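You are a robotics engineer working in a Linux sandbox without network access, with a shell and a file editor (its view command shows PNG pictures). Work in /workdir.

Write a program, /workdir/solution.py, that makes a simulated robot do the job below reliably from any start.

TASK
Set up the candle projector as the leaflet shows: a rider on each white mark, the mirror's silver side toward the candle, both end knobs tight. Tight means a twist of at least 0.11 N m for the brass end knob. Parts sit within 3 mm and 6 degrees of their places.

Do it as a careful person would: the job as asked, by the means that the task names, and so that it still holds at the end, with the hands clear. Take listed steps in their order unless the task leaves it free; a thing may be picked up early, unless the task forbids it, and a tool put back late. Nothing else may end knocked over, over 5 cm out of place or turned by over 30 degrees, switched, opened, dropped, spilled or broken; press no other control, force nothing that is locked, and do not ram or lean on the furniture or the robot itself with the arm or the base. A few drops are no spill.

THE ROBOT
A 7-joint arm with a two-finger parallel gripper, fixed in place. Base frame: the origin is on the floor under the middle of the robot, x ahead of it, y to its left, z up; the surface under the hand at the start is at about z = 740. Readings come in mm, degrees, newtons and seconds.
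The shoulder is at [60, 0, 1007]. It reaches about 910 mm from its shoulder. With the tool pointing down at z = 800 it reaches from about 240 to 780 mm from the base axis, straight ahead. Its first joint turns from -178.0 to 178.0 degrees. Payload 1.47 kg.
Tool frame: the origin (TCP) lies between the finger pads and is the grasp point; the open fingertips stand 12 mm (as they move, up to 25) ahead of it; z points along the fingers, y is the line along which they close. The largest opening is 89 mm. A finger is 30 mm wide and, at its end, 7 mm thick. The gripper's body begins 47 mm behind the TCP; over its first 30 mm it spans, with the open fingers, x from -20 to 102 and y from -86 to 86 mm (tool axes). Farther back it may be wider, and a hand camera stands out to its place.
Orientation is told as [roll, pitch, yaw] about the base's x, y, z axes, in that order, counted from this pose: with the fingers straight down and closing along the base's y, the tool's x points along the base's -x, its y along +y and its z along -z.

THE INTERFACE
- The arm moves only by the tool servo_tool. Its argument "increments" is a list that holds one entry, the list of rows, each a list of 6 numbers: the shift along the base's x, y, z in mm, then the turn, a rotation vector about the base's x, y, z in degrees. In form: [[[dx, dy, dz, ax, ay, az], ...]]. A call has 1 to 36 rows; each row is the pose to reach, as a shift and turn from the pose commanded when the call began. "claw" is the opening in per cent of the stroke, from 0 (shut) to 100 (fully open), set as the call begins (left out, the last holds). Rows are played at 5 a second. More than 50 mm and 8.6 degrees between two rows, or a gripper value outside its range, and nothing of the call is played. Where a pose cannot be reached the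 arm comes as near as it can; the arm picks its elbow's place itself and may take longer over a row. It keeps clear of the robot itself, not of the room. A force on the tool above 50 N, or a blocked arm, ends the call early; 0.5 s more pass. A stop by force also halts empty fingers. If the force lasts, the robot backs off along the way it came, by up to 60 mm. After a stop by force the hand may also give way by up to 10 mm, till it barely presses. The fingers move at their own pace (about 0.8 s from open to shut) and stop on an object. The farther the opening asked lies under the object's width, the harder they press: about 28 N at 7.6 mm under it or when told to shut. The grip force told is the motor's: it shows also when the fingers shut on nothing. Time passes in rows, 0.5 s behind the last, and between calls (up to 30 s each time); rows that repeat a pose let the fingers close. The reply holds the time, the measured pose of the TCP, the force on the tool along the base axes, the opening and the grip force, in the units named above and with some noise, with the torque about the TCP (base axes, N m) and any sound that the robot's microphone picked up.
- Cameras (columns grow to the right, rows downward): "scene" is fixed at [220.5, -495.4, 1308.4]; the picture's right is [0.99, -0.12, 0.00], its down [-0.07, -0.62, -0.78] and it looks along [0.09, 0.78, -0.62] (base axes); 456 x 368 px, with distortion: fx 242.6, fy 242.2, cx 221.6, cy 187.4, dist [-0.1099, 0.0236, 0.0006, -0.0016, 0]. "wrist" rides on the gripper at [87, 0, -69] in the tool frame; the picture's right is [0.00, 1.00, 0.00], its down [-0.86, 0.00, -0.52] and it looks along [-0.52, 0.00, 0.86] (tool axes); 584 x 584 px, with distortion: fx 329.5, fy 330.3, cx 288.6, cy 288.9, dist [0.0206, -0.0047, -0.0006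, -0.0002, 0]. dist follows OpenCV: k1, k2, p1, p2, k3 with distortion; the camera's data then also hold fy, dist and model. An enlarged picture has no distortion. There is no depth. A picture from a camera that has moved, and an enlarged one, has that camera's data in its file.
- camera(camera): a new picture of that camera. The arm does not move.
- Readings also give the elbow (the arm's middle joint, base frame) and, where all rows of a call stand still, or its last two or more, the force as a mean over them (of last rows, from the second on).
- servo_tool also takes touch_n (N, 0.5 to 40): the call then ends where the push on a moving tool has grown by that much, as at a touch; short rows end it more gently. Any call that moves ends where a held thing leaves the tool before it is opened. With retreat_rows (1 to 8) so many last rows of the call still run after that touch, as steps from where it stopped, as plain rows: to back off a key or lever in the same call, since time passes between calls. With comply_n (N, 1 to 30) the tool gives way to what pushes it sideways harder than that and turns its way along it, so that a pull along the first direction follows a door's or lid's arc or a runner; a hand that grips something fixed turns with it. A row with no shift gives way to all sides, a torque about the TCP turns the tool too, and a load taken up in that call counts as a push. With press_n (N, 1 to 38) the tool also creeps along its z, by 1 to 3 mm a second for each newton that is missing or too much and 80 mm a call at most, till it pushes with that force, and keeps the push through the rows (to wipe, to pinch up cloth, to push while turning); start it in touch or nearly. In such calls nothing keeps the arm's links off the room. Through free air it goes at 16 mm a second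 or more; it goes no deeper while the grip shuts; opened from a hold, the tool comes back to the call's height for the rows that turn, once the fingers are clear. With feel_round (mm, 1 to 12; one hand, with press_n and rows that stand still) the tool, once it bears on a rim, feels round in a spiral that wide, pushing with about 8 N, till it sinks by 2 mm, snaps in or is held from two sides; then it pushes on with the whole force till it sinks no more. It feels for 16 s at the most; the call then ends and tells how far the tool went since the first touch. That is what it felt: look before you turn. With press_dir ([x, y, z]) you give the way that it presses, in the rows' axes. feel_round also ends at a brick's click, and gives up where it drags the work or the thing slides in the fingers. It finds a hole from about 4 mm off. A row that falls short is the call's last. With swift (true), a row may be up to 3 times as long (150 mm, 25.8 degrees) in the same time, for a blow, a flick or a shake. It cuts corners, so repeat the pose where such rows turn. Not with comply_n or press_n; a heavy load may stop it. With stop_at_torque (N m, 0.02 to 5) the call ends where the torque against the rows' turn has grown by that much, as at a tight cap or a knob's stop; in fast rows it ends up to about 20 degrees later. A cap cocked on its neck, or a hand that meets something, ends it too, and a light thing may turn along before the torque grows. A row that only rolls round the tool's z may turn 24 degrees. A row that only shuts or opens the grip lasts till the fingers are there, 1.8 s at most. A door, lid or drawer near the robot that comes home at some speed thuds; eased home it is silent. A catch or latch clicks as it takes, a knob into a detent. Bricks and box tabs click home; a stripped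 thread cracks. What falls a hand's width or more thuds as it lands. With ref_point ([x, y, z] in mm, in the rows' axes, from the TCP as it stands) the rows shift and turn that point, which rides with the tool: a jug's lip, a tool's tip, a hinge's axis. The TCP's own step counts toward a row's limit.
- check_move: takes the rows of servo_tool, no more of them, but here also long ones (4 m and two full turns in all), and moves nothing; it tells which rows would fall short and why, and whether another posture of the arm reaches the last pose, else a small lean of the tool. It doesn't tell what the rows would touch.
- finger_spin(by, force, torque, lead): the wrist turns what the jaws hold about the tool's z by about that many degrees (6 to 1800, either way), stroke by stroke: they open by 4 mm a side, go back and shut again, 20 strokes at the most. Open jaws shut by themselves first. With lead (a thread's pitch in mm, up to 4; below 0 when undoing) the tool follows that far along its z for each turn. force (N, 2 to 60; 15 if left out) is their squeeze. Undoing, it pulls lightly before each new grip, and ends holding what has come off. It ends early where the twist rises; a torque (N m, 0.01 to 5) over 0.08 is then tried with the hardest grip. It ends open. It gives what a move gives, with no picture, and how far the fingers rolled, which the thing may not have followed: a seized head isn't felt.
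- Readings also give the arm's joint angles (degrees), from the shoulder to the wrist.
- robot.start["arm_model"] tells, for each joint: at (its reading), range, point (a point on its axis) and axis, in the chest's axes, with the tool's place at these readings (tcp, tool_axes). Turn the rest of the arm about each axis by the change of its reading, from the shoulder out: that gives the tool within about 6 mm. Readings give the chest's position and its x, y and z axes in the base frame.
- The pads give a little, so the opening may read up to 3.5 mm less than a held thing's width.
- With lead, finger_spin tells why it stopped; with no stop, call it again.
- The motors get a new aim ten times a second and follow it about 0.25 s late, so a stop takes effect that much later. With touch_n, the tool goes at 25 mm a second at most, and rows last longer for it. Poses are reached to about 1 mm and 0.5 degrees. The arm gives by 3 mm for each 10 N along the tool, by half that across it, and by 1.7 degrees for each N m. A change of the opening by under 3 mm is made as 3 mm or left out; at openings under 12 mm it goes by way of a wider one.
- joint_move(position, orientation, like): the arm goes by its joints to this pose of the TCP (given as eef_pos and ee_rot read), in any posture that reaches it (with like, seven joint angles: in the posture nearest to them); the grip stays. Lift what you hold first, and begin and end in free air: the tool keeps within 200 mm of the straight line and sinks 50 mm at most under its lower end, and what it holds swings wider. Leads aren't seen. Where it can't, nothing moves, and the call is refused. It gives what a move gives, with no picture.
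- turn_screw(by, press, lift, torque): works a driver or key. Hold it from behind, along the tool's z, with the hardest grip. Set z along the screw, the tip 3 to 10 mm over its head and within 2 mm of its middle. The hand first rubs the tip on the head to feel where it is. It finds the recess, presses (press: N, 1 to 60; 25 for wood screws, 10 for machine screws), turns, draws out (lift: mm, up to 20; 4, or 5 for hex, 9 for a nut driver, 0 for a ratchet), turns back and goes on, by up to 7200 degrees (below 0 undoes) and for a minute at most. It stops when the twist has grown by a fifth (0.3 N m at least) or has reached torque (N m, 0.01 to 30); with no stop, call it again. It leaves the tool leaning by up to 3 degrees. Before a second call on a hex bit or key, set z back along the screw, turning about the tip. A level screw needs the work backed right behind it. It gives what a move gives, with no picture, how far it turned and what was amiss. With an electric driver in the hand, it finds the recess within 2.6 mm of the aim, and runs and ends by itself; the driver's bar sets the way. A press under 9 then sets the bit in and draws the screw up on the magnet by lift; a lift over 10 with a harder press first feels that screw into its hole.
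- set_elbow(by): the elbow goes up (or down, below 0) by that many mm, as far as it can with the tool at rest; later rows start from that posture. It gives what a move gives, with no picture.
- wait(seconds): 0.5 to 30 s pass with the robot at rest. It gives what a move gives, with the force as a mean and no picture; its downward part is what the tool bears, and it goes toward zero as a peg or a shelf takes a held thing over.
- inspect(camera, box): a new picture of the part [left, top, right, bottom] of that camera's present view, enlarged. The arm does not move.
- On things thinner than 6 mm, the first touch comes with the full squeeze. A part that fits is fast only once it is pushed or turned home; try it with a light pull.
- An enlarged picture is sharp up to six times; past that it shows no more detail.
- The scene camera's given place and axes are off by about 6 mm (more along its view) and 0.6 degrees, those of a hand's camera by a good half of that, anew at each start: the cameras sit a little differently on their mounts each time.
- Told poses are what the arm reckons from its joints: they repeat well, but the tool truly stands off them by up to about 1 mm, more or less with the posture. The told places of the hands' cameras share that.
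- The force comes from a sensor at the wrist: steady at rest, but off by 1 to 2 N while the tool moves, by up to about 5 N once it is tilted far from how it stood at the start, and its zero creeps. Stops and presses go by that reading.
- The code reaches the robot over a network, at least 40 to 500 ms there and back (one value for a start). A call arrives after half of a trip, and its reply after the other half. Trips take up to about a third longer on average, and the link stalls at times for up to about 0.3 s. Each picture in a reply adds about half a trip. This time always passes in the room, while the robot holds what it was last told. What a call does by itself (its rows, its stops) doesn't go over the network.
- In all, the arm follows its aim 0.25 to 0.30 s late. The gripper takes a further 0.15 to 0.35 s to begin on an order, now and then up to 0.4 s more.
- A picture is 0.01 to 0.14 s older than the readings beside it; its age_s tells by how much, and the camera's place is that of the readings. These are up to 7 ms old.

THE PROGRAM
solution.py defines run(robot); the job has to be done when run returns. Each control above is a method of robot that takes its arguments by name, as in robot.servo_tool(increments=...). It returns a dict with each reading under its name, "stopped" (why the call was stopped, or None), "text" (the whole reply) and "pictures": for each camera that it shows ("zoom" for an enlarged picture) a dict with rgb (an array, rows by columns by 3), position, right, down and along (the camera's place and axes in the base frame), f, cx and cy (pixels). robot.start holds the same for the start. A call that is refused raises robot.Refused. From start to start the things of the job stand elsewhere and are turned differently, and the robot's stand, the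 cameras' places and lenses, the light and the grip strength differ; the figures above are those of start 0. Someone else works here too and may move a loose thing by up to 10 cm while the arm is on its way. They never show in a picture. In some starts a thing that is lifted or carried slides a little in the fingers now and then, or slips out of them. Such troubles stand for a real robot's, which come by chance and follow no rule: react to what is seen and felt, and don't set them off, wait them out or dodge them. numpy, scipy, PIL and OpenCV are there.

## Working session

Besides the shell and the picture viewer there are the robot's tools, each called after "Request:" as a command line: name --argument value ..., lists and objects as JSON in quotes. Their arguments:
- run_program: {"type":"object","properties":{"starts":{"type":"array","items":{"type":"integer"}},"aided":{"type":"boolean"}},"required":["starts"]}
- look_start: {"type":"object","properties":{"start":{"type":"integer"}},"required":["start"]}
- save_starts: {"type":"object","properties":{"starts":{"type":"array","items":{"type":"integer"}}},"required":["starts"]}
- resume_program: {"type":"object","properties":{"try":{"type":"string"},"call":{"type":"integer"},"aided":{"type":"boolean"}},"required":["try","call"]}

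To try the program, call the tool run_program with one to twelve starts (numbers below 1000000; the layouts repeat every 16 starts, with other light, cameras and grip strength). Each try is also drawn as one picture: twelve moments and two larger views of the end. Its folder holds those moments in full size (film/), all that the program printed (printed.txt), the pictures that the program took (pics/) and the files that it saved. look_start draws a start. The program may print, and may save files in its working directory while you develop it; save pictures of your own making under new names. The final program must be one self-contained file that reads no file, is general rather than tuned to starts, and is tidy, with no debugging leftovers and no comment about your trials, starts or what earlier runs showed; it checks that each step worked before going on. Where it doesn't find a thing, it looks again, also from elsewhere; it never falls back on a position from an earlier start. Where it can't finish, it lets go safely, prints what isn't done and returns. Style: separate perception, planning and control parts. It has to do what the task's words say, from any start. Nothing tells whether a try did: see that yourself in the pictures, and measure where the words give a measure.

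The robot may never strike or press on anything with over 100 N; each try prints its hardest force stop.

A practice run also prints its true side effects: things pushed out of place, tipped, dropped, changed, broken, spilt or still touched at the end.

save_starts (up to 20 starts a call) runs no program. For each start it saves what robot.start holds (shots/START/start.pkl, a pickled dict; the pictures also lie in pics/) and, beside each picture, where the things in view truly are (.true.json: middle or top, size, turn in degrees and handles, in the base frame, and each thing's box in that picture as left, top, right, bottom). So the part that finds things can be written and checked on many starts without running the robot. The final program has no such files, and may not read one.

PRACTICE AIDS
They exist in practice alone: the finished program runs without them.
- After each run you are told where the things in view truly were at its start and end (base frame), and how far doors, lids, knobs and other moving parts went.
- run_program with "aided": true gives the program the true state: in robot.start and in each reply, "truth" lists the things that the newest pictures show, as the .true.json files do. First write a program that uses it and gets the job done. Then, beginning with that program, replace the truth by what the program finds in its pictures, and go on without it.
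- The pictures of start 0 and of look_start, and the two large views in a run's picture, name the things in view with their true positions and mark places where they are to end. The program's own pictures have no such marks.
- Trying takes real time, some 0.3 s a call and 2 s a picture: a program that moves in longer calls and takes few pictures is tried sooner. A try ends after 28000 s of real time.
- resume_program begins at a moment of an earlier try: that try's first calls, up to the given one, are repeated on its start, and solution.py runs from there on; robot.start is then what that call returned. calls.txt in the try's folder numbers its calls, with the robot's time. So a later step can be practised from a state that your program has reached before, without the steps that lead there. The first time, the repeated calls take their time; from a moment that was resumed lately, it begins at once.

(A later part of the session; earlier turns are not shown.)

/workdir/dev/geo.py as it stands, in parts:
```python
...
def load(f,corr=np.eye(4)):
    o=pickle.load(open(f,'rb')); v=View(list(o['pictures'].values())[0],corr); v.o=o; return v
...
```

```bash
cd /workdir; head -c 4500 runs/011_start0/printed.txt
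```

```text
plan [ 25.48   2.13   0.   122.58   0.01  55.29 -64.54] [0.]
jm time: 2.2 [ 0.1 -0.5 -0.5  0.1  0.2 -0.2] F [0.1 0.  0.1] T [-0.01  0.01  0.  ] w 88.7 None []
[ 31.8   2.3  -6.5 122.4   0.6  55.5 -64.9] [-0.05 -0.4  -0.23 -0.03 -0.06 -0.04]
    time: 3.3 [-0.3 -0.1 -0.3  0.1  0.2  0. ] F [0.09 0.03 0.1 ] T [0. 0. 0.] w 88.7 None []
plan [ -9.82  19.93   0.   102.46   0.01  57.61  -9.85] [0.]
jm time: 6.0 [0.1 1.5 0.2 0.1 0.2 0.3] F [0.1 0.  0.2] T [0.   0.02 0.  ] w 88.7 None []
[ -9.8  20.1   0.1 102.1   0.   58.  -10. ] [-0.38  0.38 -0.21  0.04  0.01  0.02]
    time: 7.0 [0.1 1.4 0.2 0.1 0.2 0.3] F [ 0.06 -0.02  0.12] T [0.02 0.01 0.  ] w 88.7 None []
plan [-40.75 -11.48   0.   140.97   0.01  50.51  49.22] [0.]
jm time: 8.9 [-0.1  1.   0.3  0.1 -0.2 -0. ] F [0.2 0.  0.3] T [0.   0.02 0.  ] w 88.7 None []
[-38.8 -11.7  -2.  141.1  -0.3  50.5  49.5] [ 0.27  0.74 -0.3   0.03 -0.02  0.09]
    time: 10.0 [0.2 1.3 0.2 0.1 0.  0.1] F [0.06 0.01 0.11] T [0.   0.02 0.  ] w 88.7 None []
plan [ -34.48   11.43    0.    133.68   50.77   91.38 -151.87] [0.42]
jm time: 15.5 [-0.4  -0.1   0.3  -0.3   0.1  -0.12] F [ 0.1 -0.2 -0.5] T [ 0.06 -0.03  0.02] w 88.7 None []
[ -31.6   11.1   -3.   133.8   51.    91.6 -151.9] [-0.08  0.31 -0.24 -0.    0.04  0.02]
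    time: 16.6 [-0.3  -0.    0.3  -0.3   0.1  -0.12] F [ 0.16 -0.28 -0.38] T [ 0.06 -0.03  0.03] w 88.7 None []
plan [ 51.22  57.12   0.    53.69 -37.5  116.96 -41.08] [0.23]
jm time: 19.5 [-0.1   0.1   0.5  -0.2  -0.05 -0.11] F [-0.2  0.1  0. ] T [ 0.   -0.03  0.  ] w 88.7 None []
[ 51.6  57.4  -0.8  53.2 -37.1 117.1 -41.4] [-0.46  0.03 -0.16 -0.07 -0.01  0.  ]
    time: 20.6 [-0.2   0.1   0.3  -0.2   0.1  -0.17] F [-0.16 -0.11 -0.01] T [ 0.02 -0.03  0.  ] w 88.7 None []
plan [ 23.54  14.68   0.   153.54  27.1  -49.33  -6.16] [0.06]
jm time: 24.7 [-0.6  -0.2  -0.1   0.05 -0.1   0.19] F [ 0.2  0.  -0.4] T [ 0.   -0.07  0.02] w 88.7 None []
[ 24.9  14.7  -1.7 153.8  26.2 -49.4  -5.4] [-0.08  0.04  0.31  0.07 -0.05 -0.03]
    time: 25.7 [-0.3  0.1 -0.1  0.  -0.1  0.2] F [ 0.17 -0.06 -0.33] T [ 0.   -0.09  0.02] w 88.7 None []
plan [  0.01  18.45   0.   104.6    0.01  56.96 -90.01] [0.]
jm time: 28.6 [-0.3 -0.6  0.7  0.1 -0.1 -0. ] F [ 0.  -0.1  0.1] T [ 0.02 -0.01  0.  ] w 88.7 None []
[ -0.6  18.3   0.5 104.7   0.   56.9 -90.1] [-0.18  0.45 -0.08 -0.05  0.01  0.04]
    time: 29.7 [-0.4 -0.1  0.3  0.1 -0.  -0.1] F [-0.06 -0.1  -0.07] T [ 0.03 -0.03  0.  ] w 88.7 None []
[0, 0, 0] [0.  0.  0.1 0.  0.  0. ] [0.  0.  0.1 0.  0.  0. ]
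[0, 0, 0] [0.  0.  0.1 0.  0.  0. ] [0.  0.  0.1 0.  0.  0. ]
[0, 0, 0] [0.  0.  0.1 0.  0.  0. ] [0.  0.  0.1 0.  0.  0. ]
[0, 0, -3] [0.2 0.2 0.  0.  0.  0. ] [ 0.2  0.3 -0.1  0.   0.   0. ]
[0, 0, -3] [ 0.4  0.  -0.4  0.   0.   0. ] [ 0.4  0.  -0.2  0.   0.   0. ]
[0, 0, -3] [ 0.5 -0.1 -0.5  0.   0.   0. ] [ 0.6 -0.1 -0.1  0.   0.   0. ]
[0, 0, -3] [ 0.6  0.  -0.7  0.   0.   0. ] [ 0.7  0.  -0.3  0.   0.   0. ]
[0, 0, 3] [ 0.6  0.   0.3 -0.  -0.1 -0. ] [0.5 0.  0.  0.  0.  0. ]
[0, 0, 3] [ 0.2 -0.4  0.2  0.   0.   0. ] [ 0.2 -0.4 -0.1  0.   0.   0. ]
[0, 0, 3] [ 0.1  0.  -0.5  0.   0.   0. ] [ 0.2  0.  -0.1  0.   0.   0. ]
[0.4, 0, 0] [-0.2  0.  -0.2  0.   0.   0. ] [-0.2 -0.1 -0.2  0.   0.   0. ]
[0.4, 0, 0] [ 0.5 -0.4 -0.1  0.   0.   0. ] [ 0.4 -0.4 -0.2  0.   0.   0. ]
[0.4, 0, 0] [ 0.  -0.4 -0.2  0.   0.   0. ] [ 0.  -0.4 -0.2  0.   0.   0. ]
[0.4, 0, 0] [ 0.8 -0.5  0.   0.   0.   0. ] [ 0.8 -0.5  0.1  0.   0.   0. ]
[0.4, 0, 0] [ 0.4 -0.5  0.1  0.   0.   0. ] [ 0.4 -0.5  0.1  0.   0.   0. ]
[-0.4, 0, 0] [ 0.8 -0.5  0.1  0.   0.   0. ] [ 0.8 -0.5  0.1  0.   0.   0. ]
[-0.4, 0, 0] [ 0.1 -0.3  0.2  0.   0.   0. ] [ 0.  -0.3  0.1  0.   0.   0. ]
[-0.4, 0, 0] [ 0.4 -0.3  0.1  0.   0.   0. ] [ 0.4 -0.3  0.1  0.   0.   0. ]
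[-0.4, 0, 0] [ 0.8 -0.4  0.1  0.   0.   0. ] [ 0.8 -0.4  0.1  0.   0.   0. ]
[-0.4, 0, 0] [ 0.2 -0.2 -0.1  0.   0.   0. ] [ 0.2 -0.2 -0.1  0.   0.   0. ]
[0, 0.4, 0] [ 0.5  0.4  0.  -0.   0.   0.1] [0.4 0.2 0.  0.  0.  0. ]
[0, 0.4, 0] [ 0.5 -0.2  0.   0.   0.   0. ] [ 0.4 -0.2  0.   0.   0.   0. ]
[0, 0.4, 0] [ 0.5 -0.6  0.   0.   0.   0. ] [ 0.5 -0.6  0.   0.   0.   0. ]
[0, 0.4, 0] [ 0.6  0.1 -0.1 -0.   0.   0.1] [ 0.6  0.  -0.1  0.   0.   0. ]
[0, 0.4, 0] [ 0.6 -0.4 -0.1  0.   0.   0. ] [ 0.6 -0.4 -0.1  0.   0.   0. ]
[0, -0.4, 0] [ 0.6  0.  -0.1  0.   0.   0. ] [ 0.6  0.  -0.1  0.   0.   0. ]
[0, -0.4, 0] [ 0.6  0.4 -0.1  0.   0.   0. ] [ 0.6  0.4 -0.1  0.   0.   0. ]
[0, -0.4, 0] [ 0.3 -0.1  0.   0.   0.   0. ] [0.4 0.1 0.  0.  0
```

```bash
cd /workdir; ls; ls runs; cat build.sh; wc -l src/*.py; cat src/a_geometry.py
```

```text
__pycache__
build.sh
dev
mont.py
pics
runs
shots
solution.py
src
start0
tmp
xlib.py
002_start1
003_start0
004_start0
005_start0
006_start0
007_start0
008_start0
009_start0
010_start0
011_start0
#!/bin/bash
# usage: build.sh [extra files]  -> solution.py
cd /workdir; cat src/[a-z]_*.py "$@" > solution.py; cp solution.py dev/sol.py; python3 -m py_compile solution.py
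  225 src/a_geometry.py
  215 src/b_models.py
   50 src/e_control.py
  490 total
"""Sets up the candle projector as its leaflet shows.

The file has six parts: geometry, models, perception, planning, control and the job itself.
Lengths are in mm, angles in degrees, poses are 4 x 4 matrices in the robot's base frame.
"""
from dataclasses import dataclass, field
from functools import cached_property
from itertools import product

import cv2
import numpy as np
from scipy.optimize import least_squares
from scipy.spatial.transform import Rotation


# ======================================================================================
# Geometry
# ======================================================================================

X, Y, Z = np.eye(3)
TOOL_DOWN = np.diag([-1.0, 1.0, -1.0])


class Trouble(Exception):
    """A step did not work out."""


def rot(vector):
    return Rotation.from_rotvec(np.array(vector, float), degrees=True).as_matrix()


def rot_vector(R):
    return Rotation.from_matrix(R).as_rotvec(degrees=True)


def pose(position=(0, 0, 0), R=np.eye(3)):
    position, R = np.asarray(position, float), np.asarray(R, float)
    T = np.zeros(np.broadcast_shapes(position.shape[:-1], R.shape[:-2]) + (4, 4))
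    T[..., :3, :3], T[..., :3, 3], T[..., 3, 3] = R, position, 1
    return T


def turned(vector):
    return pose(R=rot(vector))


def twist(x):
    return pose(x[:3], rot(x[3:6]))


def untwist(T):
    return np.concatenate([T[..., :3, 3], rot_vector(T[..., :3, :3])], axis=-1)


def inv(T):
    return np.linalg.inv(T)


def apply(T, points):
    return np.asarray(points) @ T[:3, :3].T + T[:3, 3]


def shifted(T, shift):
    return pose(shift) @ T


def norm(v):
    return np.linalg.norm(v, axis=-1)


def unit(v):
    return v / np.maximum(norm(v), 1e-9)[..., None]


def bearing(v):
    return np.degrees(np.arctan2(v[..., 1], v[..., 0]))


def wrapped(angle):
    return (angle + 180) % 360 - 180


def angle_between(a, b):
    return np.degrees(np.arccos(np.clip(np.sum(unit(a) * unit(b), axis=-1), -1, 1)))


def difference(A, B):
    """Shift and rotation vector, along the base's axes, that lead from pose A to pose B."""
    turn = rot_vector(B[..., :3, :3] @ np.swapaxes(A[..., :3, :3], -1, -2))
    return np.concatenate([B[..., :3, 3] - A[..., :3, 3], turn], axis=-1)


def line(A, B, step=40.0, turn_step=7.5):
    """Evenly spaced poses after A, up to and including B."""
    d = difference(A, B)
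    n = int(np.ceil(max(norm(d[:3]) / step, norm(d[3:]) / turn_step, 1)))
    share = np.arange(1, n + 1)[:, None] / n
    return pose(A[:3, 3] + share * d[:3], rot(share * d[3:]) @ A[:3, :3])


def grid(*axes):
    return np.array(list(product(*axes)), float)


def steps(reach, step):
    n = int(reach / step + 1e-6)
    return np.arange(-n, n + 1) * float(step)


@dataclass
class Boxes:
    """Oriented boxes: the poses of their middles and their half sizes."""
    poses: np.ndarray = field(default_factory=lambda: np.zeros((0, 4, 4)))
    halves: np.ndarray = field(default_factory=lambda: np.zeros((0, 3)))

    @staticmethod
    def spanning(*spans):
        spans = np.sort(np.array(spans, float), axis=2)
        return Boxes(pose(spans.mean(2)), (spans[..., 1] - spans[..., 0]) / 2)

    def __add__(self, other):
        return Boxes(np.concatenate([self.poses, other.poses]), np.concatenate([self.halves, other.halves]))

    def at(self, T):
        return Boxes(T @ self.poses, self.halves)

    def corners(self):
        offsets = grid(*[(-1, 1)] * 3)[None] * self.halves[:, None]
        return (offsets @ np.swapaxes(self.poses[:, :3, :3], 1, 2) + self.poses[:, None, :3, 3]).reshape(-1, 3)

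    def hide(self, eye, points, grow=0.0):
        """Tells for each point whether a box lies between it and the eye."""
        R, middle = self.poses[:, :3, :3], self.poses[:, None, :3, 3]
        start, ray = (points - middle) @ R, (eye - points) @ R + 1e-9
        size = self.halves[:, None] + grow
        a, b = (-size - start) / ray, (size - start) / ray
        return (np.maximum(np.minimum(a, b).max(2), 0) < np.minimum(np.maximum(a, b).min(2), 1)).any(0)

    def gaps(self, placings, others, far=30.0):
        """For each placing of these boxes, their least separation from the others (below 0: overlap)."""
        mine = placings[:, None] @ self.poses
        result = np.full(len(placings), far)
        extent = np.einsum('nkij,kj->nki', abs(mine[..., :3, :3]), self.halves)
        for T, b in zip(others.poses, others.halves):
            apart = abs(mine[..., :3, 3] - T[:3, 3]) - extent - abs(T[:3, :3]) @ b
            n, k = np.nonzero(apart.max(2) < far)
            if len(n):
                np.minimum.at(result, n, separation(inv(T) @ mine[n, k], self.halves[k], b))
        return result


def separation(T, a, b):
    """Widest gap along any separating axis between boxes a, placed at T, and an axis-aligned box b."""
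    own = np.swapaxes(T[:, :3, :3], 1, 2)
    mixed = np.cross(own[:, :, None], np.eye(3)).reshape(-1, 9, 3)
    axes = np.concatenate([own, np.broadcast_to(np.eye(3), own.shape), mixed], axis=1)
    usable = norm(axes) > 0.05
    axes = unit(axes)
    reach = np.einsum('nij,nj->ni', abs(axes @ T[:, :3, :3]), a) + abs(axes) @ b
    return np.where(usable, abs(np.einsum('nij,nj->ni', axes, T[:, :3, 3])) - reach, -1e9).max(1)


class Kinematics:
    """The arm's chain of joints, solved for postures with the elbow up."""
    WRIST_GUESSES = ((0, 60), (80, 70), (-80, 70), (0, -30))
    LOW = np.array([-160, -100, -175, 41, -140, -80, -162])
    HIGH = np.array([160, 100, 175, 172, 140, 150, 162])

    def __init__(self, start):
        model = start['arm_model']
        chest = pose(start['chest position'], np.array(start['chest axes']).T)
        self.rest = np.array(model['at'])
        self.points = apply(chest, model['point'])
        self.axes = unit(np.array(model['axis']) @ chest[:3, :3].T)
        self.tool = chest @ pose(model['tcp'], rot(rot_vector(np.array(model['tool_axes']).T)))
        self.shoulder = self.points[0]

    def forward(self, joints):
        """Tool poses, and a point on and the direction of each joint's axis."""
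        T, points, axes = pose(np.zeros((len(joints), 3))), [], []
        for point, axis, angles in zip(self.points, self.axes, (joints - self.rest).T):
            points.append(T[:, :3, :3] @ point + T[:, :3, 3])
            axes.append(T[:, :3, :3] @ axis)
            R = rot(np.outer(angles, axis))
            T = T @ pose(point - R @ point, R)
        return T @ self.tool, np.stack(points, 1), np.stack(axes, 1)

    def follow(self, targets, joints, rounds=14):
        """Postures for the targets near the given ones, and whether each is within the joints' comfort."""
        joints = np.array(np.broadcast_to(joints, (len(targets), 7)), float)
        joints[:, 2] = 0
        weights = np.array([1, 1, 1, 4, 4, 4.0])
        for _ in range(rounds):
            T, points, axes = self.forward(joints)
            error = difference(T, targets) * weights
            J = np.concatenate([np.radians(np.cross(axes, T[:, None, :3, 3] - points)), axes], axis=2) * weights
            J[:, 2] = 0
            step = np.linalg.solve(J @ np.swapaxes(J, 1, 2) + 0.01 * np.eye(7), J @ error[..., None])[..., 0]
            joints += step * np.minimum(1, 30 / (abs(step).max(1, keepdims=True) + 1e-9))
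            joints[:, 3] = np.clip(joints[:, 3], 30, 180)
        reached = norm(difference(self.forward(joints)[0], targets) * weights) < 1
        return joints, reached & (joints >= self.LOW).all(1) & (joints <= self.HIGH).all(1)

    def solve(self, targets):
        """The easiest posture for each target and its strain, which is infinite where there is none."""
        best, strain = np.zeros((len(targets), 7)), np.full(len(targets), np.inf)
        facing = bearing(targets[:, :3, 3] - self.shoulder)
        for roll, bend in self.WRIST_GUESSES:
            todo = np.nonzero(np.isinf(strain) | (abs(best[:, 4]) > 90))[0]
            if not len(todo):
                break
            joints = np.tile([0, 10.0, 0, 110, roll, bend, 0], (len(todo), 1))
            joints[:, 0] = facing[todo]
            T, _, axes = self.forward(joints)
            joints[:, 6] = np.sum(difference(T, targets[todo])[:, 3:] * axes[:, 6], axis=1)
            joints, _ = self.follow(targets[todo], joints)
            joints, good = self.follow(targets[todo], wrapped(joints), rounds=2)
            found = np.where(good, self.strain(joints), np.inf)
            better = found < strain[todo]
            best[todo[better]], strain[todo[better]] = joints[better], found[better]
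        return best, strain

    def strain(self, joints):
        room = np.minimum(joints - self.LOW, self.HIGH - joints)
        return (np.clip(1 - room / 20, 0, 1) ** 2).sum(-1) + (joints[..., 4] / 120) ** 2
```

```bash
cd /workdir; cat src/b_models.py src/e_control.py; cat dev/geo.py; cat mont.py
```

```text
# ======================================================================================
# Models of the kit and of the hand
# ======================================================================================
# A part's frame has its origin under its foot, z up, and x along the rail once it is fitted.

class Shape:
    """A rigid thing made of boxes and upright cylinders, with points sampled on its edges and faces."""

    def __init__(self, spacing=2.5):
        self.spacing = spacing
        self.boxes, self.cylinders, self.edge_rows, self.face_rows = Boxes(), [], [], []

    def add_edge(self, points, tangents, normal_a, normal_b, rounding=0.0, shade=0.0):
        """shade is +1 or -1 for a marking that is brighter or darker on the left of its tangent."""
        columns = [np.broadcast_to(c, np.shape(points)) for c in (points, tangents, normal_a, normal_b)]
        self.edge_rows.append(np.hstack(columns + [np.tile([rounding, shade], (len(points), 1))]))

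    def add_segment(self, a, b, *look):
        n = max(int(norm(b - a) / self.spacing), 2)
        self.add_edge(a + np.outer((np.arange(n) + 1) / (n + 1), b - a), unit(b - a), *look)

    def add_face(self, points, normals):
        self.face_rows.append(np.hstack([points, np.broadcast_to(normals, points.shape)]))

    def box(self, half_x, half_y, bottom, top, rounding=0.5, x=0.0, y=0.0):
        middle, half = np.array([x, y, (bottom + top) / 2]), np.array([half_x, half_y, (top - bottom) / 2])
        self.boxes += Boxes(pose([middle]), half[None])
        for k in range(3):
            u, v, w = np.roll(np.eye(3), -k, axis=0)
            for a, b in product((-1, 1), repeat=2):
                centre = middle + (a * v + b * w) * half
                self.add_segment(centre - u * half, centre + u * half, a * v, b * w, rounding)
            spread = grid(*[np.linspace(-1, 1, int(d @ half / self.spacing) + 4)[1:-1] for d in (v, w)])
            for a in (-1, 1):
                self.add_face(middle + (a * u + spread @ [v, w]) * half, a * u)
        return self

    def circle(self, radius):
        n = max(int(2 * np.pi * radius / self.spacing * 1.5), 12)
        return rot(np.outer(np.arange(n) * 360 / n, Z)) @ X

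    def cylinder(self, radius, bottom, top, rounding=0.2, x=0.0):
        self.cylinders.append((x * X, radius, bottom, top))
        out = self.circle(radius)
        for height, up in ((bottom, -Z), (top, Z)):
            self.add_edge(x * X + radius * out + height * Z, np.cross(Z, out), up, out, rounding)
            self.add_face(x * X + max(radius - 1.5, 0) * out[::2] + height * Z, up)
        for height in np.arange(bottom + 2, top - 1, 2 * self.spacing):
            self.add_face(x * X + radius * out[::2] + height * Z, out[::2])
        return self

    def rectangle(self, half_x, half_y, height, shade, x=0.0, y=0.0):
        corners = np.array([(x + a * half_x, y + b * half_y, height) for a, b in ((-1, -1), (1, -1), (1, 1), (-1, 1))])
        for a, b in zip(corners, np.roll(corners, -1, axis=0)):
            self.add_segment(a, b, Z, Z, 0.0, shade)
        return self

    def ring(self, radius, centre, normal):
        """The rim of a round hole or window."""
        out = self.circle(radius) @ (np.eye(3) if normal[2] else np.array([Y, Z, X]))
        self.add_edge(centre + radius * out, np.cross(normal, out), normal, normal)
        self.face_rows = [rows[(rows[:, 3:] @ normal < 0.9) | (norm(rows[:, :3] - centre) > radius + 0.4)]
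                          for rows in self.face_rows]
        return self

    @cached_property
    def edges(self):
        """Edge samples, less those where two pieces of the shape meet."""
        rows = np.vstack(self.edge_rows)
        return rows[~self.contains(rows[:, :3] + 0.3 * rows[:, 6:9]) & ~self.contains(rows[:, :3] + 0.3 * rows[:, 9:12])
                    | self.contains(rows[:, :3] + 0.3 * (rows[:, 6:9] + rows[:, 9:12]))]

    @cached_property
    def faces(self):
        return np.vstack(self.face_rows)

    @cached_property
    def bulk(self):
        """Boxes that enclose the shape."""
        spans = [((c[0] - r, c[0] + r), (-r, r), (bottom, top)) for c, r, bottom, top in self.cylinders]
        return self.boxes + Boxes.spanning(*spans) if spans else self.boxes

    @cached_property
    def middle(self):
        corners = self.bulk.corners()
        return (corners.min(0) + corners.max(0)) / 2

    @cached_property
    def radius(self):
        return norm(self.edges[:, :3] - self.middle).max()

    def contains(self, points):
        inside = (abs(points - self.boxes.poses[:, None, :3, 3]) < self.boxes.halves[:, None] + 0.01).all(2).any(0)
        for centre, radius, bottom, top in self.cylinders:
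            inside |= (norm((points - centre)[:, :2]) < radius + 0.01) & (points[:, 2] > bottom) & (points[:, 2] < top)
        return inside

    def hides(self, eye, points, grow=-0.45):
        hidden, ray = self.boxes.hide(eye, points, grow), eye - points + 1e-9
        for centre, radius, bottom, top in self.cylinders:
            flat = (points - centre)[:, :2]
            a, b = np.sum(ray[:, :2] ** 2, 1), np.sum(ray[:, :2] * flat, 1)
            root = np.sqrt(np.maximum(b * b - a * (np.sum(flat ** 2, 1) - (radius + grow) ** 2), 0))
            low, high = np.sort((np.array([[bottom - grow], [top + grow]]) - points[:, 2]) / ray[:, 2], axis=0)
            hidden |= np.maximum(np.maximum((-b - root) / a, low), 0) < np.minimum(np.minimum((root - b) / a, high), 1)
        return hidden

    def contour(self, eye):
        """Edge points seen from the eye: places, tangents, shades, and outward directions for those on the outline."""
        points, tangents, a, b, (rounding, shade) = *np.split(self.edges[:, :12], 4, axis=1), self.edges[:, 12:].T
        sight = unit(eye - points)
        facing_a, facing_b = np.sum(a * sight, 1), np.sum(b * sight, 1)
        across = unit(np.cross(tangents, sight))
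        outward = across * (np.sign(np.sum(across * (a + b), 1)) * (np.minimum(facing_a, facing_b) < 0.04))[:, None]
        points = points + rounding[:, None] * (np.where(outward.any(1)[:, None], outward, unit(a + b)) - a - b)
        rows = [np.hstack([points, tangents, outward, shade[:, None]])[np.maximum(facing_a, facing_b) > 0.15]]
        for centre, radius, bottom, top in self.cylinders:
            flat = (eye - centre)[:2]
            if norm(flat) > 1.5 * radius and top - bottom > 4:
                heights = np.linspace(bottom + 1.5, top - 1.5, int(1.5 * (top - bottom) / self.spacing))
                for side in (-1, 1):
                    out = rot(Z * (bearing(flat) + side * np.degrees(np.arccos(radius / norm(flat))))) @ X
                    rows.append(np.hstack([centre + radius * out + np.outer(heights, Z),
                                           np.tile([*Z, *out, 0], (len(heights), 1))]))
        rows = np.vstack(rows)
        rows = rows[~self.hides(eye, rows[:, :3])]
        beyond = rows[:, :3] + 1.2 * rows[:, 6:9]
        rows[self.hides(eye, beyond + 0.5 * (beyond - eye), 0.0), 6:9] = 0
        return rows[:, :3], rows[:, 3:6], rows[:, 9], rows[:, 6:9]

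    def surface(self, eye):
        """Face points seen from the eye."""
        points = self.faces[np.sum(self.faces[:, 3:] * unit(eye - self.faces[:, :3]), 1) > 0.3, :3]
        return points[~self.hides(eye, points)]


RAIL_TOP, STUD_TOP, STUD_X = 34.0, 45.0, 229.0
MARKS_X = (np.arange(6) - 2.5) * 72.0
TRAY_TOP = 24.0


def with_marks(shape):
    for x in MARKS_X:
        shape.rectangle(20.1, 17.6, RAIL_TOP, 1, x=x)
    return shape


def rail_shape():
    """The red foot lies toward -x."""
    shape = with_marks(Shape(5.0).box(245, 20, 14, RAIL_TOP, 1.0))
    for x in (-STUD_X, STUD_X):
        shape.box(16, 55, 0, 14, 1.5, x=x).cylinder(2.9, RAIL_TOP, STUD_TOP, 0.8, x=x)
    return shape


def rider_shape():
    shape = Shape().box(20, 28, 12, 32).rectangle(5.7, 5.7, 32, -1)
    return shape.box(20, 3.75, 0, 12, y=24.25).box(20, 3.75, 0, 12, y=-24.25)


def holder_shape():
    return Shape().box(9, 29, 36, 53).cylinder(8, 16, 36).box(5, 5, 0, 16, 0.3).rectangle(4.4, 25.5, 53, -1)


def cup_shape():
    shape = Shape().cylinder(11.4, 40.5, 52).cylinder(16, 39, 40.5).cylinder(7.9, 16, 39).box(5, 5, 0, 16, 0.3)
    return shape.ring(9.0, 52 * Z, Z)


def knob_shape():
    return Shape().cylinder(12.85, 5, 18).cylinder(7, 0, 5).ring(3.4, 18 * Z, Z).ring(3.4, 0 * Z, -Z)


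def candle_shape():
    return Shape().cylinder(7.9, 0, 36, 1.0)


def frame_shape():
    """A framed lens, slide or mirror; the mirror's silver side is its +x side."""
    return Shape().box(4, 25, 0, 68, 0.8).ring(20, np.array([4, 0, 40.5]), X).ring(20, np.array([-4, 0, 40.5]), -X)


def screen_shape():
    return Shape().box(3, 34, 18, 76, 0.8).box(4, 25, 0, 18, 0.8)


MARKS = with_marks(Shape(5.0))
RAIL = rail_shape()

HAND_STROKE = 88.7


def tip_depth(opening):
    """How far the fingertips stand ahead of the tool's origin."""
    return float(np.interp(opening, (26, 40, 55, 70, HAND_STROKE), (25, 24, 21.8, 18.6, 11.6)))


def finger_boxes(opening):
    tip, spans = tip_depth(opening), []
    for side in (-1, 1):
        for half_x, inner, outer, near, far in ((15, 0, 7, 0, 41), (9.5, 0, 13, 10, 41), (14, 1, 24, 39, 56),
                                                (12, 4, 38, 49, 66), (8, 20, 50, 56, 90)):
            spans.append(((-half_x, half_x), side * (opening / 2 + np.array([inner, outer])), (tip - far, tip - near)))
    return Boxes.spanning(*spans)


PALM = Boxes.spanning(((-26, 26), (-52, 52), (-85, -47)), ((-38, 38), (-52, 52), (-160, -85)))
HAND_BACK = Boxes.spanning(((-57, -30), (-19, 19), (-123, -82)), ((70, 112), (-18, 18), (-102, -60)),
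                           ((30, 80), (-10, 10), (-128, -85)), ((-48, 48), (-48, 48), (-295, -160)))


def hand_boxes(opening):
    return finger_boxes(opening) + PALM + HAND_BACK


# ======================================================================================
# Control
# ======================================================================================

class Arm:
    """Moves the arm and the fingers, and keeps their last readings."""
    MOST_ROWS = 36

    def __init__(self, robot):
        self.robot = robot
        self.note(robot.start)

    def note(self, reply):
        R = Rotation.from_euler('xyz', reply['ee_rot'], degrees=True).as_matrix()
        self.pose = pose(reply['eef_pos'], R @ TOOL_DOWN)
        self.joints = np.array(reply['joint angles'])
        self.opening = reply['grip_width']
        self.force = np.array(reply.get('mean force', reply['wrist_force']))
        self.torque = np.array(reply['wrist_torque'])
        self.stopped = reply['stopped']
        self.text = reply['text']

    def rest(self, seconds=0.5):
        self.note(self.robot.wait(seconds=seconds))

    def play(self, poses, opening=None, **options):
        """Runs through the poses; tells whether it got to the last one without being stopped."""
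        if opening is not None:
            options['claw'] = float(np.clip(100 * opening / HAND_STROKE, 0, 100))
        origin = self.pose
        for first in range(0, len(poses), self.MOST_ROWS):
            chunk = np.array(poses[first:first + self.MOST_ROWS])
            self.note(self.robot.servo_tool(increments=[difference(origin, chunk).tolist()], **options))
            if self.stopped or 'out of reach' in self.text:
                return False
            origin = chunk[-1]
        return True

    def move(self, target, step=40.0, **options):
        return self.play(line(self.pose, target, step), **options)

    def grip(self, opening):
        self.play([self.pose] * 2, opening)

    def take_posture(self, target, joints):
        angles = Rotation.from_matrix(target[:3, :3] @ TOOL_DOWN).as_euler('xyz', degrees=True)
        self.note(self.robot.joint_move(position=target[:3, 3].tolist(), orientation=angles.tolist(),
                                        like=np.asarray(joints).tolist()))
import numpy as np, cv2, pickle
from scipy.spatial.transform import Rotation
def pose(p=(0,0,0),R=None):
    T=np.eye(4); T[:3,3]=p
    if R is not None: T[:3,:3]=R
    return T
def rot(v): return Rotation.from_rotvec(v,degrees=True).as_matrix()
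def inv(T): return pose(-T[:3,:3].T@T[:3,3],T[:3,:3].T)
def xf(T,P): return np.asarray(P)@T[:3,:3].T+T[:3,3]
def unit(v): return v/np.maximum(np.linalg.norm(v,axis=-1,keepdims=True),1e-9)
def twist(x): return pose(x[:3],rot(x[3:6]))
class View:
    def __init__(s,pic,corr=np.eye(4)):
        s.rgb=pic['rgb']; s.img=cv2.GaussianBlur(pic['rgb'].astype(np.float32),(0,0),0.8)
        s.told=pose(pic['position'],Rotation.from_matrix(np.array([pic['right'],pic['down'],pic['along']]).T).as_matrix())
        s.T=s.told@corr
        s.f=np.array([pic['f'],pic.get('fy',pic['f'])]); s.c=np.array([pic['cx'],pic['cy']]); s.dist=np.array(pic.get('dist',[0]*5),float)
    def project(s,P,T=None):
        T=s.T if T is None else T
        q=(P-T[:3,3])@T[:3,:3]; z=np.maximum(q[...,2],1e-3); x=q[...,0]/z; y=q[...,1]/z
        k1,k2,p1,p2,k3=s.dist; r=np.minimum(x*x+y*y,3); g=1+r*(k1+r*(k2+r*k3))
        return np.stack([x*g+2*p1*x*y+p2*(r+2*x*x),y*g+p1*(r+2*y*y)+2*p2*x*y],-1)*s.f+s.c
    def rays(s,uv):
        K=np.array([[s.f[0],0,s.c[0]],[0,s.f[1],s.c[1]],[0,0,1]])
        q=cv2.undistortPoints(np.array(uv,float).reshape(-1,1,2),K,s.dist).reshape(-1,2)
        return unit(np.c_[q,np.ones(len(q))]@s.T[:3,:3].T)
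    def onplane(s,uv,z):
        d=s.rays(uv); return s.T[:3,3]+d*((z-s.T[2,3])/d[:,2])[:,None]
def load(f,corr=np.eye(4)):
    o=pickle.load(open(f,'rb')); v=View(list(o['pictures'].values())[0],corr); v.o=o; return v
class Shape:
    def __init__(s): s.boxes=[]; s.cyls=[]; s.E=[]; s.sil=[]
    def seg(s,a,b,n1,n2,bev=0,n=None):
        a,b=np.array(a,float),np.array(b,float); n=n or 10
        for t in np.linspace(0.12,0.88,n): s.E.append(np.r_[a+(b-a)*t,unit(b-a),n1,n2,bev])
    def box(s,hx,hy,z0,z1,bev=0,cx=0,cy=0,skip=()):
        c=np.array([cx,cy,(z0+z1)/2]); h=np.array([hx,hy,(z1-z0)/2]); s.boxes.append((c,h)); I=np.eye(3)
        for k in range(3):
            i,j=(k+1)%3,(k+2)%3
            for a in(-1,1):
                for b in(-1,1):
                    n1,n2=a*I[i],b*I[j]
                    if 'bottom' in skip and min(n1[2],n2[2])<0: continue
                    if 'top' in skip and max(n1[2],n2[2])>0: continue
                    m=c+n1*h[i]+n2*h[j]; s.seg(m-I[k]*h[k],m+I[k]*h[k],n1,n2,bev)
    def rect(s,hx,hy,z,cx=0,cy=0):
        C=[(cx-hx,cy-hy,z),(cx+hx,cy-hy,z),(cx+hx,cy+hy,z),(cx-hx,cy+hy,z)]
        for k in range(4): s.seg(C[k],C[(k+1)%4],[0,0,1],[0,0,1])
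    def ring(s,r,z,nz=1,side=1,bev=0):
        for a in np.arange(36)*np.pi/18:
            d=np.array([np.cos(a),np.sin(a),0]); s.E.append(np.r_[r*d+[0,0,z],-d[1],d[0],0,0,0,nz,d if side else [0,0,nz],bev])
    def cyl(s,r,z0,z1,top=True,bottom=True,bev=0):
        s.cyls.append((r,z0,z1))
        if top: s.ring(r,z1,1,1,bev)
        if bottom: s.ring(r,z0,-1,1,bev)
    def points(s,eye):
        E=np.array(s.E); P,T,N1,N2,bev=E[:,:3],E[:,3:6],E[:,6:9],E[:,9:12],E[:,12:]
        v=unit(eye-P); a,b=(N1*v).sum(1),(N2*v).sum(1); vis=np.maximum(a,b)>0.12; sil=a*b<0
        n=unit(np.cross(T,v)); n*=np.sign((n*(N1+N2)).sum(1))[:,None]; n=np.where(sil[:,None],n,unit(N1+N2))
        P=P+bev*(n-N1-N2)
        for r,z0,z1 in s.cyls:
            d=np.hypot(*eye[:2]); al=np.arctan2(eye[1],eye[0])
            for sg in(-1,1):
                an=al+sg*np.arccos(min(1,r/d)); z=z0+(z1-z0)*np.linspace(.12,.88,10)
                P=np.r_[P,np.c_[np.full(10,r*np.cos(an)),np.full(10,r*np.sin(an)),z]]; T=np.r_[T,np.tile([0,0,1],(10,1))]; vis=np.r_[vis,np.full(10,d>r)]; sil=np.r_[sil,np.ones(10,bool)]
        return P,T,vis,sil
    def hides(s,eye,P,m=-0.6):
        D=eye-P; hit=np.zeros(len(P),bool)
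        with np.errstate(all='ignore'):
            for c,h in s.boxes:
                a,b=(c-h-m-P)/D,(c+h+m-P)/D; hit|=np.maximum(np.minimum(a,b).max(1),0)<np.minimum(np.maximum(a,b).min(1),1)
            for r,z0,z1 in s.cyls:
                A=(D[:,:2]**2).sum(1); B=(D[:,:2]*P[:,:2]).sum(1); q=np.sqrt(B*B-A*((P[:,:2]**2).sum(1)-(r+m)**2))
                a,b=(z0-m-P[:,2])/D[:,2],(z1+m-P[:,2])/D[:,2]
                hit|=np.maximum(np.maximum((-B-q)/A,np.minimum(a,b)),0)<np.minimum(np.minimum((-B+q)/A,np.maximum(a,b)),1)
        return hit
def measure(v,P,T,L,Tc=None):
    uv=v.project(P,Tc); t=unit(v.project(P+0.1*T,Tc)-uv); n=np.c_[-t[:,1],t[:,0]]
    ss=np.arange(-L-1,L+1.01,0.5); pr=0
    for k in(-1.5,0,1.5):
        g=(uv[:,None]+n[:,None]*ss[None,:,None]+k*t[:,None]).astype(np.float32)
        pr=pr+cv2.remap(v.img,g[...,0],g[...,1],cv2.INTER_CUBIC,borderMode=cv2.BORDER_REPLICATE)/3
    G=np.linalg.norm(pr[:,2:]-pr[:,:-2],axis=2); sg=ss[1:-1]
    pk=(G[:,1:-1]>=G[:,:-2])&(G[:,1:-1]>=G[:,2:]); k=np.argmax(pk*G[:,1:-1]**0.7*np.exp(-0.5*(sg[1:-1]/(0.6*L))**2),1)+1; i=np.arange(len(P))
    a,b,c=G[i,k-1],G[i,k],G[i,k+1]; off=sg[k]+0.5*np.clip(0.5*(a-c)/np.minimum(a-2*b+c,-1e-6),-.5,.5)
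    H,W=v.img.shape[:2]; ok=pk[i,k-1]&(b>2.0)&(uv>3).all(1)&(uv<[W-4,H-4]).all(1)
    return uv+n*off[:,None],n,ok,np.minimum(b/8,1)
def draw(v,items,Tc=None,scale=1):
    im=cv2.resize(v.rgb[...,::-1],None,fx=scale,fy=scale,interpolation=cv2.INTER_CUBIC); Tc=v.T if Tc is None else Tc
    for sh,T in items:
        eye=xf(inv(T),Tc[:3,3]); P,Tn,vis,sil=sh.points(eye); vis&=~sh.hides(eye,P)
        for u in v.project(xf(T,P[vis]),Tc):
            if abs(u).max()<3000: cv2.circle(im,tuple(((u+.5)*scale*16-8).astype(int)),14,(255,0,255),-1,cv2.LINE_AA,4)
    return im
import sys,cv2,numpy as np
def mont(files,out,cols,scale=1.0):
    ims=[cv2.imread(f) for f in files]
    ims=[cv2.resize(i,None,fx=scale,fy=scale,interpolation=cv2.INTER_AREA if scale<1 else cv2.INTER_CUBIC) for i in ims]
    h=max(i.shape[0] for i in ims);w=max(i.shape[1] for i in ims)
    rows=(len(ims)+cols-1)//cols
    M=np.zeros((rows*h,cols*w,3),np.uint8)
    for k,i in enumerate(ims):
        M[k//cols*h:k//cols*h+i.shape[0],k%cols*w:k%cols*w+i.shape[1]]=i
    cv2.imwrite(out,M)
if __name__=='__main__':
    mont(sys.argv[4:],sys.argv[1],int(sys.argv[2]),float(sys.argv[3]))
```

View /workdir/start0/pics/000_scene.png

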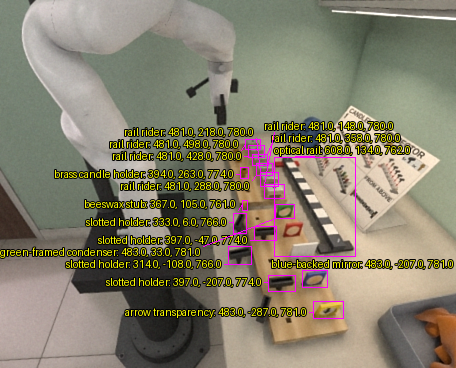

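View /workdir/start0/pics/000_wrist.png

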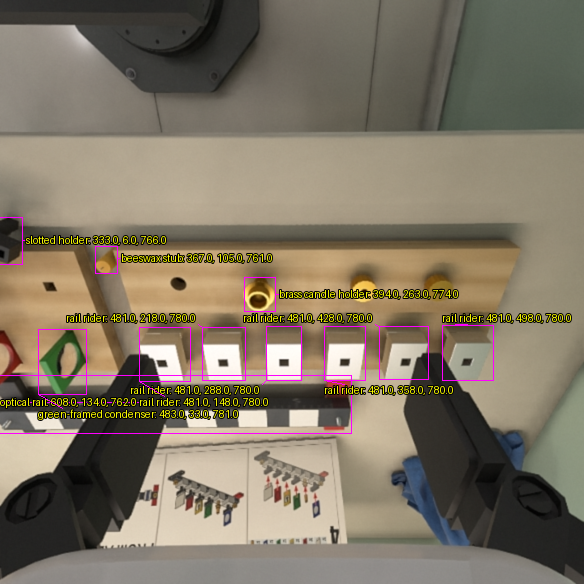

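```bash
cd /workdir; ls tmp | head -80; ls shots/0 shots/0/pics; python3 -c "
import json
d=json.load(open('shots/0/pics/000_scene.true.json'))
print(type(d))
for t in (d if isinstance(d,list) else d.get('things',d)): print(t)
"; ls runs/007_start0 runs/007_start0/pics | head -70
```

```text
ex.py
l.png
m.png
m1.png
m2.png
m3.png
m4.png
s00_scene.png
s00_wrist.png
s01_scene.png
s01_wrist.png
s02_scene.png
s02_wrist.png
s03_scene.png
s03_wrist.png
s04_scene.png
s04_wrist.png
s05_scene.png
s05_wrist.png
s06_scene.png
s06_wrist.png
s07_scene.png
s07_wrist.png
s08_scene.png
s08_wrist.png
s09_scene.png
s09_wrist.png
s10_scene.png
s10_wrist.png
s11_scene.png
s11_wrist.png
s12_scene.png
s12_wrist.png
s13_scene.png
s13_wrist.png
s14_scene.png
s14_wrist.png
s15_scene.png
s15_wrist.png
shots/0:
pics
start.pkl

shots/0/pics:
000_scene.json
000_scene.png
000_scene.true.json
000_wrist.json
000_wrist.png
000_wrist.true.json
<class 'dict'>
{'name': 'optical rail', 'centre': [608.0, 134.0, 762.0], 'size': [490.0, 110.0, 45.0], 'yaw': -90.0, 'tilt': 0, 'foot_top_z': [740.0, 785.0], 'box': [274, 157, 355, 256]}
{'name': 'rail rider', 'centre': [481.0, 498.0, 780.0], 'size': [40.0, 56.0, 32.0], 'yaw': -90.0, 'tilt': 0, 'foot_top_z': [764.0, 796.0], 'box': [245, 139, 260, 149]}
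{'name': 'rail rider', 'centre': [481.0, 428.0, 780.0], 'size': [40.0, 56.0, 32.0], 'yaw': -90.0, 'tilt': 0, 'foot_top_z': [764.0, 796.0], 'box': [248, 145, 264, 157]}
{'name': 'rail rider', 'centre': [481.0, 358.0, 780.0], 'size': [40.0, 56.0, 32.0], 'yaw': -90.0, 'tilt': 0, 'foot_top_z': [764.0, 796.0], 'box': [252, 154, 267, 165]}
{'name': 'rail rider', 'centre': [481.0, 288.0, 780.0], 'size': [40.0, 56.0, 32.0], 'yaw': -90.0, 'tilt': 0, 'foot_top_z': [764.0, 796.0], 'box': [256, 163, 272, 175]}
{'name': 'rail rider', 'centre': [481.0, 218.0, 780.0], 'size': [40.0, 56.0, 32.0], 'yaw': -90.0, 'tilt': 0, 'foot_top_z': [764.0, 796.0], 'box': [260, 172, 278, 186]}
{'name': 'rail rider', 'centre': [481.0, 148.0, 780.0], 'size': [40.0, 56.0, 32.0], 'yaw': -90.0, 'tilt': 0, 'foot_top_z': [764.0, 796.0], 'box': [264, 184, 284, 198]}
{'name': 'brass candle holder', 'centre': [394.0, 263.0, 774.0], 'size': [32.0, 32.0, 52.0], 'yaw': -90.0, 'tilt': 0, 'foot_top_z': [748.0, 800.0], 'box': [240, 167, 248, 178]}
{'name': 'beeswax stub', 'centre': [367.0, 105.0, 761.0], 'size': [16.0, 16.0, 42.0], 'yaw': 80.0, 'tilt': 0, 'foot_top_z': [740.0, 782.0], 'box': [242, 200, 247, 210]}
{'name': 'slotted holder', 'centre': [333.0, 6.0, 766.0], 'size': [18.0, 58.0, 53.0], 'yaw': -29.0, 'tilt': 0, 'foot_top_z': [740.0, 793.0], 'box': [233, 213, 246, 233]}
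{'name': 'blue-backed mirror', 'centre': [483.0, -207.0, 781.0], 'size': [8.0, 50.0, 68.0], 'yaw': -90.0, 'tilt': 0, 'foot_top_z': [747.0, 815.0], 'box': [302, 270, 327, 287]}
{'name': 'slotted holder', 'centre': [397.0, -47.0, 774.0], 'size': [18.0, 58.0, 53.0], 'yaw': -90.0, 'tilt': 0, 'foot_top_z': [748.0, 801.0], 'box': [254, 226, 276, 240]}
{'name': 'green-framed condenser', 'centre': [483.0, 33.0, 781.0], 'size': [8.0, 50.0, 68.0], 'yaw': -90.0, 'tilt': 0, 'foot_top_z': [747.0, 815.0], 'box': [275, 204, 294, 218]}
{'name': 'slotted holder', 'centre': [314.0, -108.0, 766.0], 'size': [18.0, 58.0, 53.0], 'yaw': 98.0, 'tilt': 0, 'foot_top_z': [740.0, 793.0], 'box': [228, 246, 251, 264]}
{'name': 'arrow transparency', 'centre': [483.0, -287.0, 781.0], 'size': [8.0, 50.0, 68.0], 'yaw': -90.0, 'tilt': 0, 'foot_top_z': [747.0, 815.0], 'box': [313, 301, 343, 318]}
{'name': 'slotted holder', 'centre': [397.0, -207.0, 774.0], 'size': [18.0, 58.0, 53.0], 'yaw': -90.0, 'tilt': 0, 'foot_top_z': [748.0, 801.0], 'box': [268, 275, 295, 291]}
runs/007_start0:
arrow0.pkl
arrow0.png
arrow1.pkl
arrow1.png
arrow2.pkl
arrow2.png
arrow3.pkl
arrow3.png
calls.txt
candle0.pkl
candle0.png
candle1.pkl
candle1.png
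candle2.pkl
candle2.png
candle3.pkl
candle3.png
cup0.pkl
cup0.png
cup1.pkl
cup1.png
cup2.pkl
cup2.png
cup3.pkl
cup3.png
film
film.png
full_mark0.pkl
full_mark0.png
full_mark1.pkl
full_mark1.png
full_mark3.pkl
full_mark3.png
full_rider0.pkl
full_rider0.png
full_rider1.pkl
full_rider1.png
full_rider2.pkl
full_rider2.png
full_rider3.pkl
full_rider3.png
full_screen0.pkl
full_screen0.png
full_screen1.pkl
full_screen1.png
full_screen2.pkl
full_screen2.png
full_screen3.pkl
full_screen3.png
full_studB0.pkl
full_studB0.png
full_studB1.pkl
full_studB1.png
full_studB3.pkl
full_studB3.png
full_studR0.pkl
full_studR0.png
full_studR1.pkl
full_studR1.png
full_studR3.pkl
full_studR3.png
green0.pkl
green0.png
green1.pkl
green1.png
green2.pkl
green2.png
green3.pkl
green3.png
```

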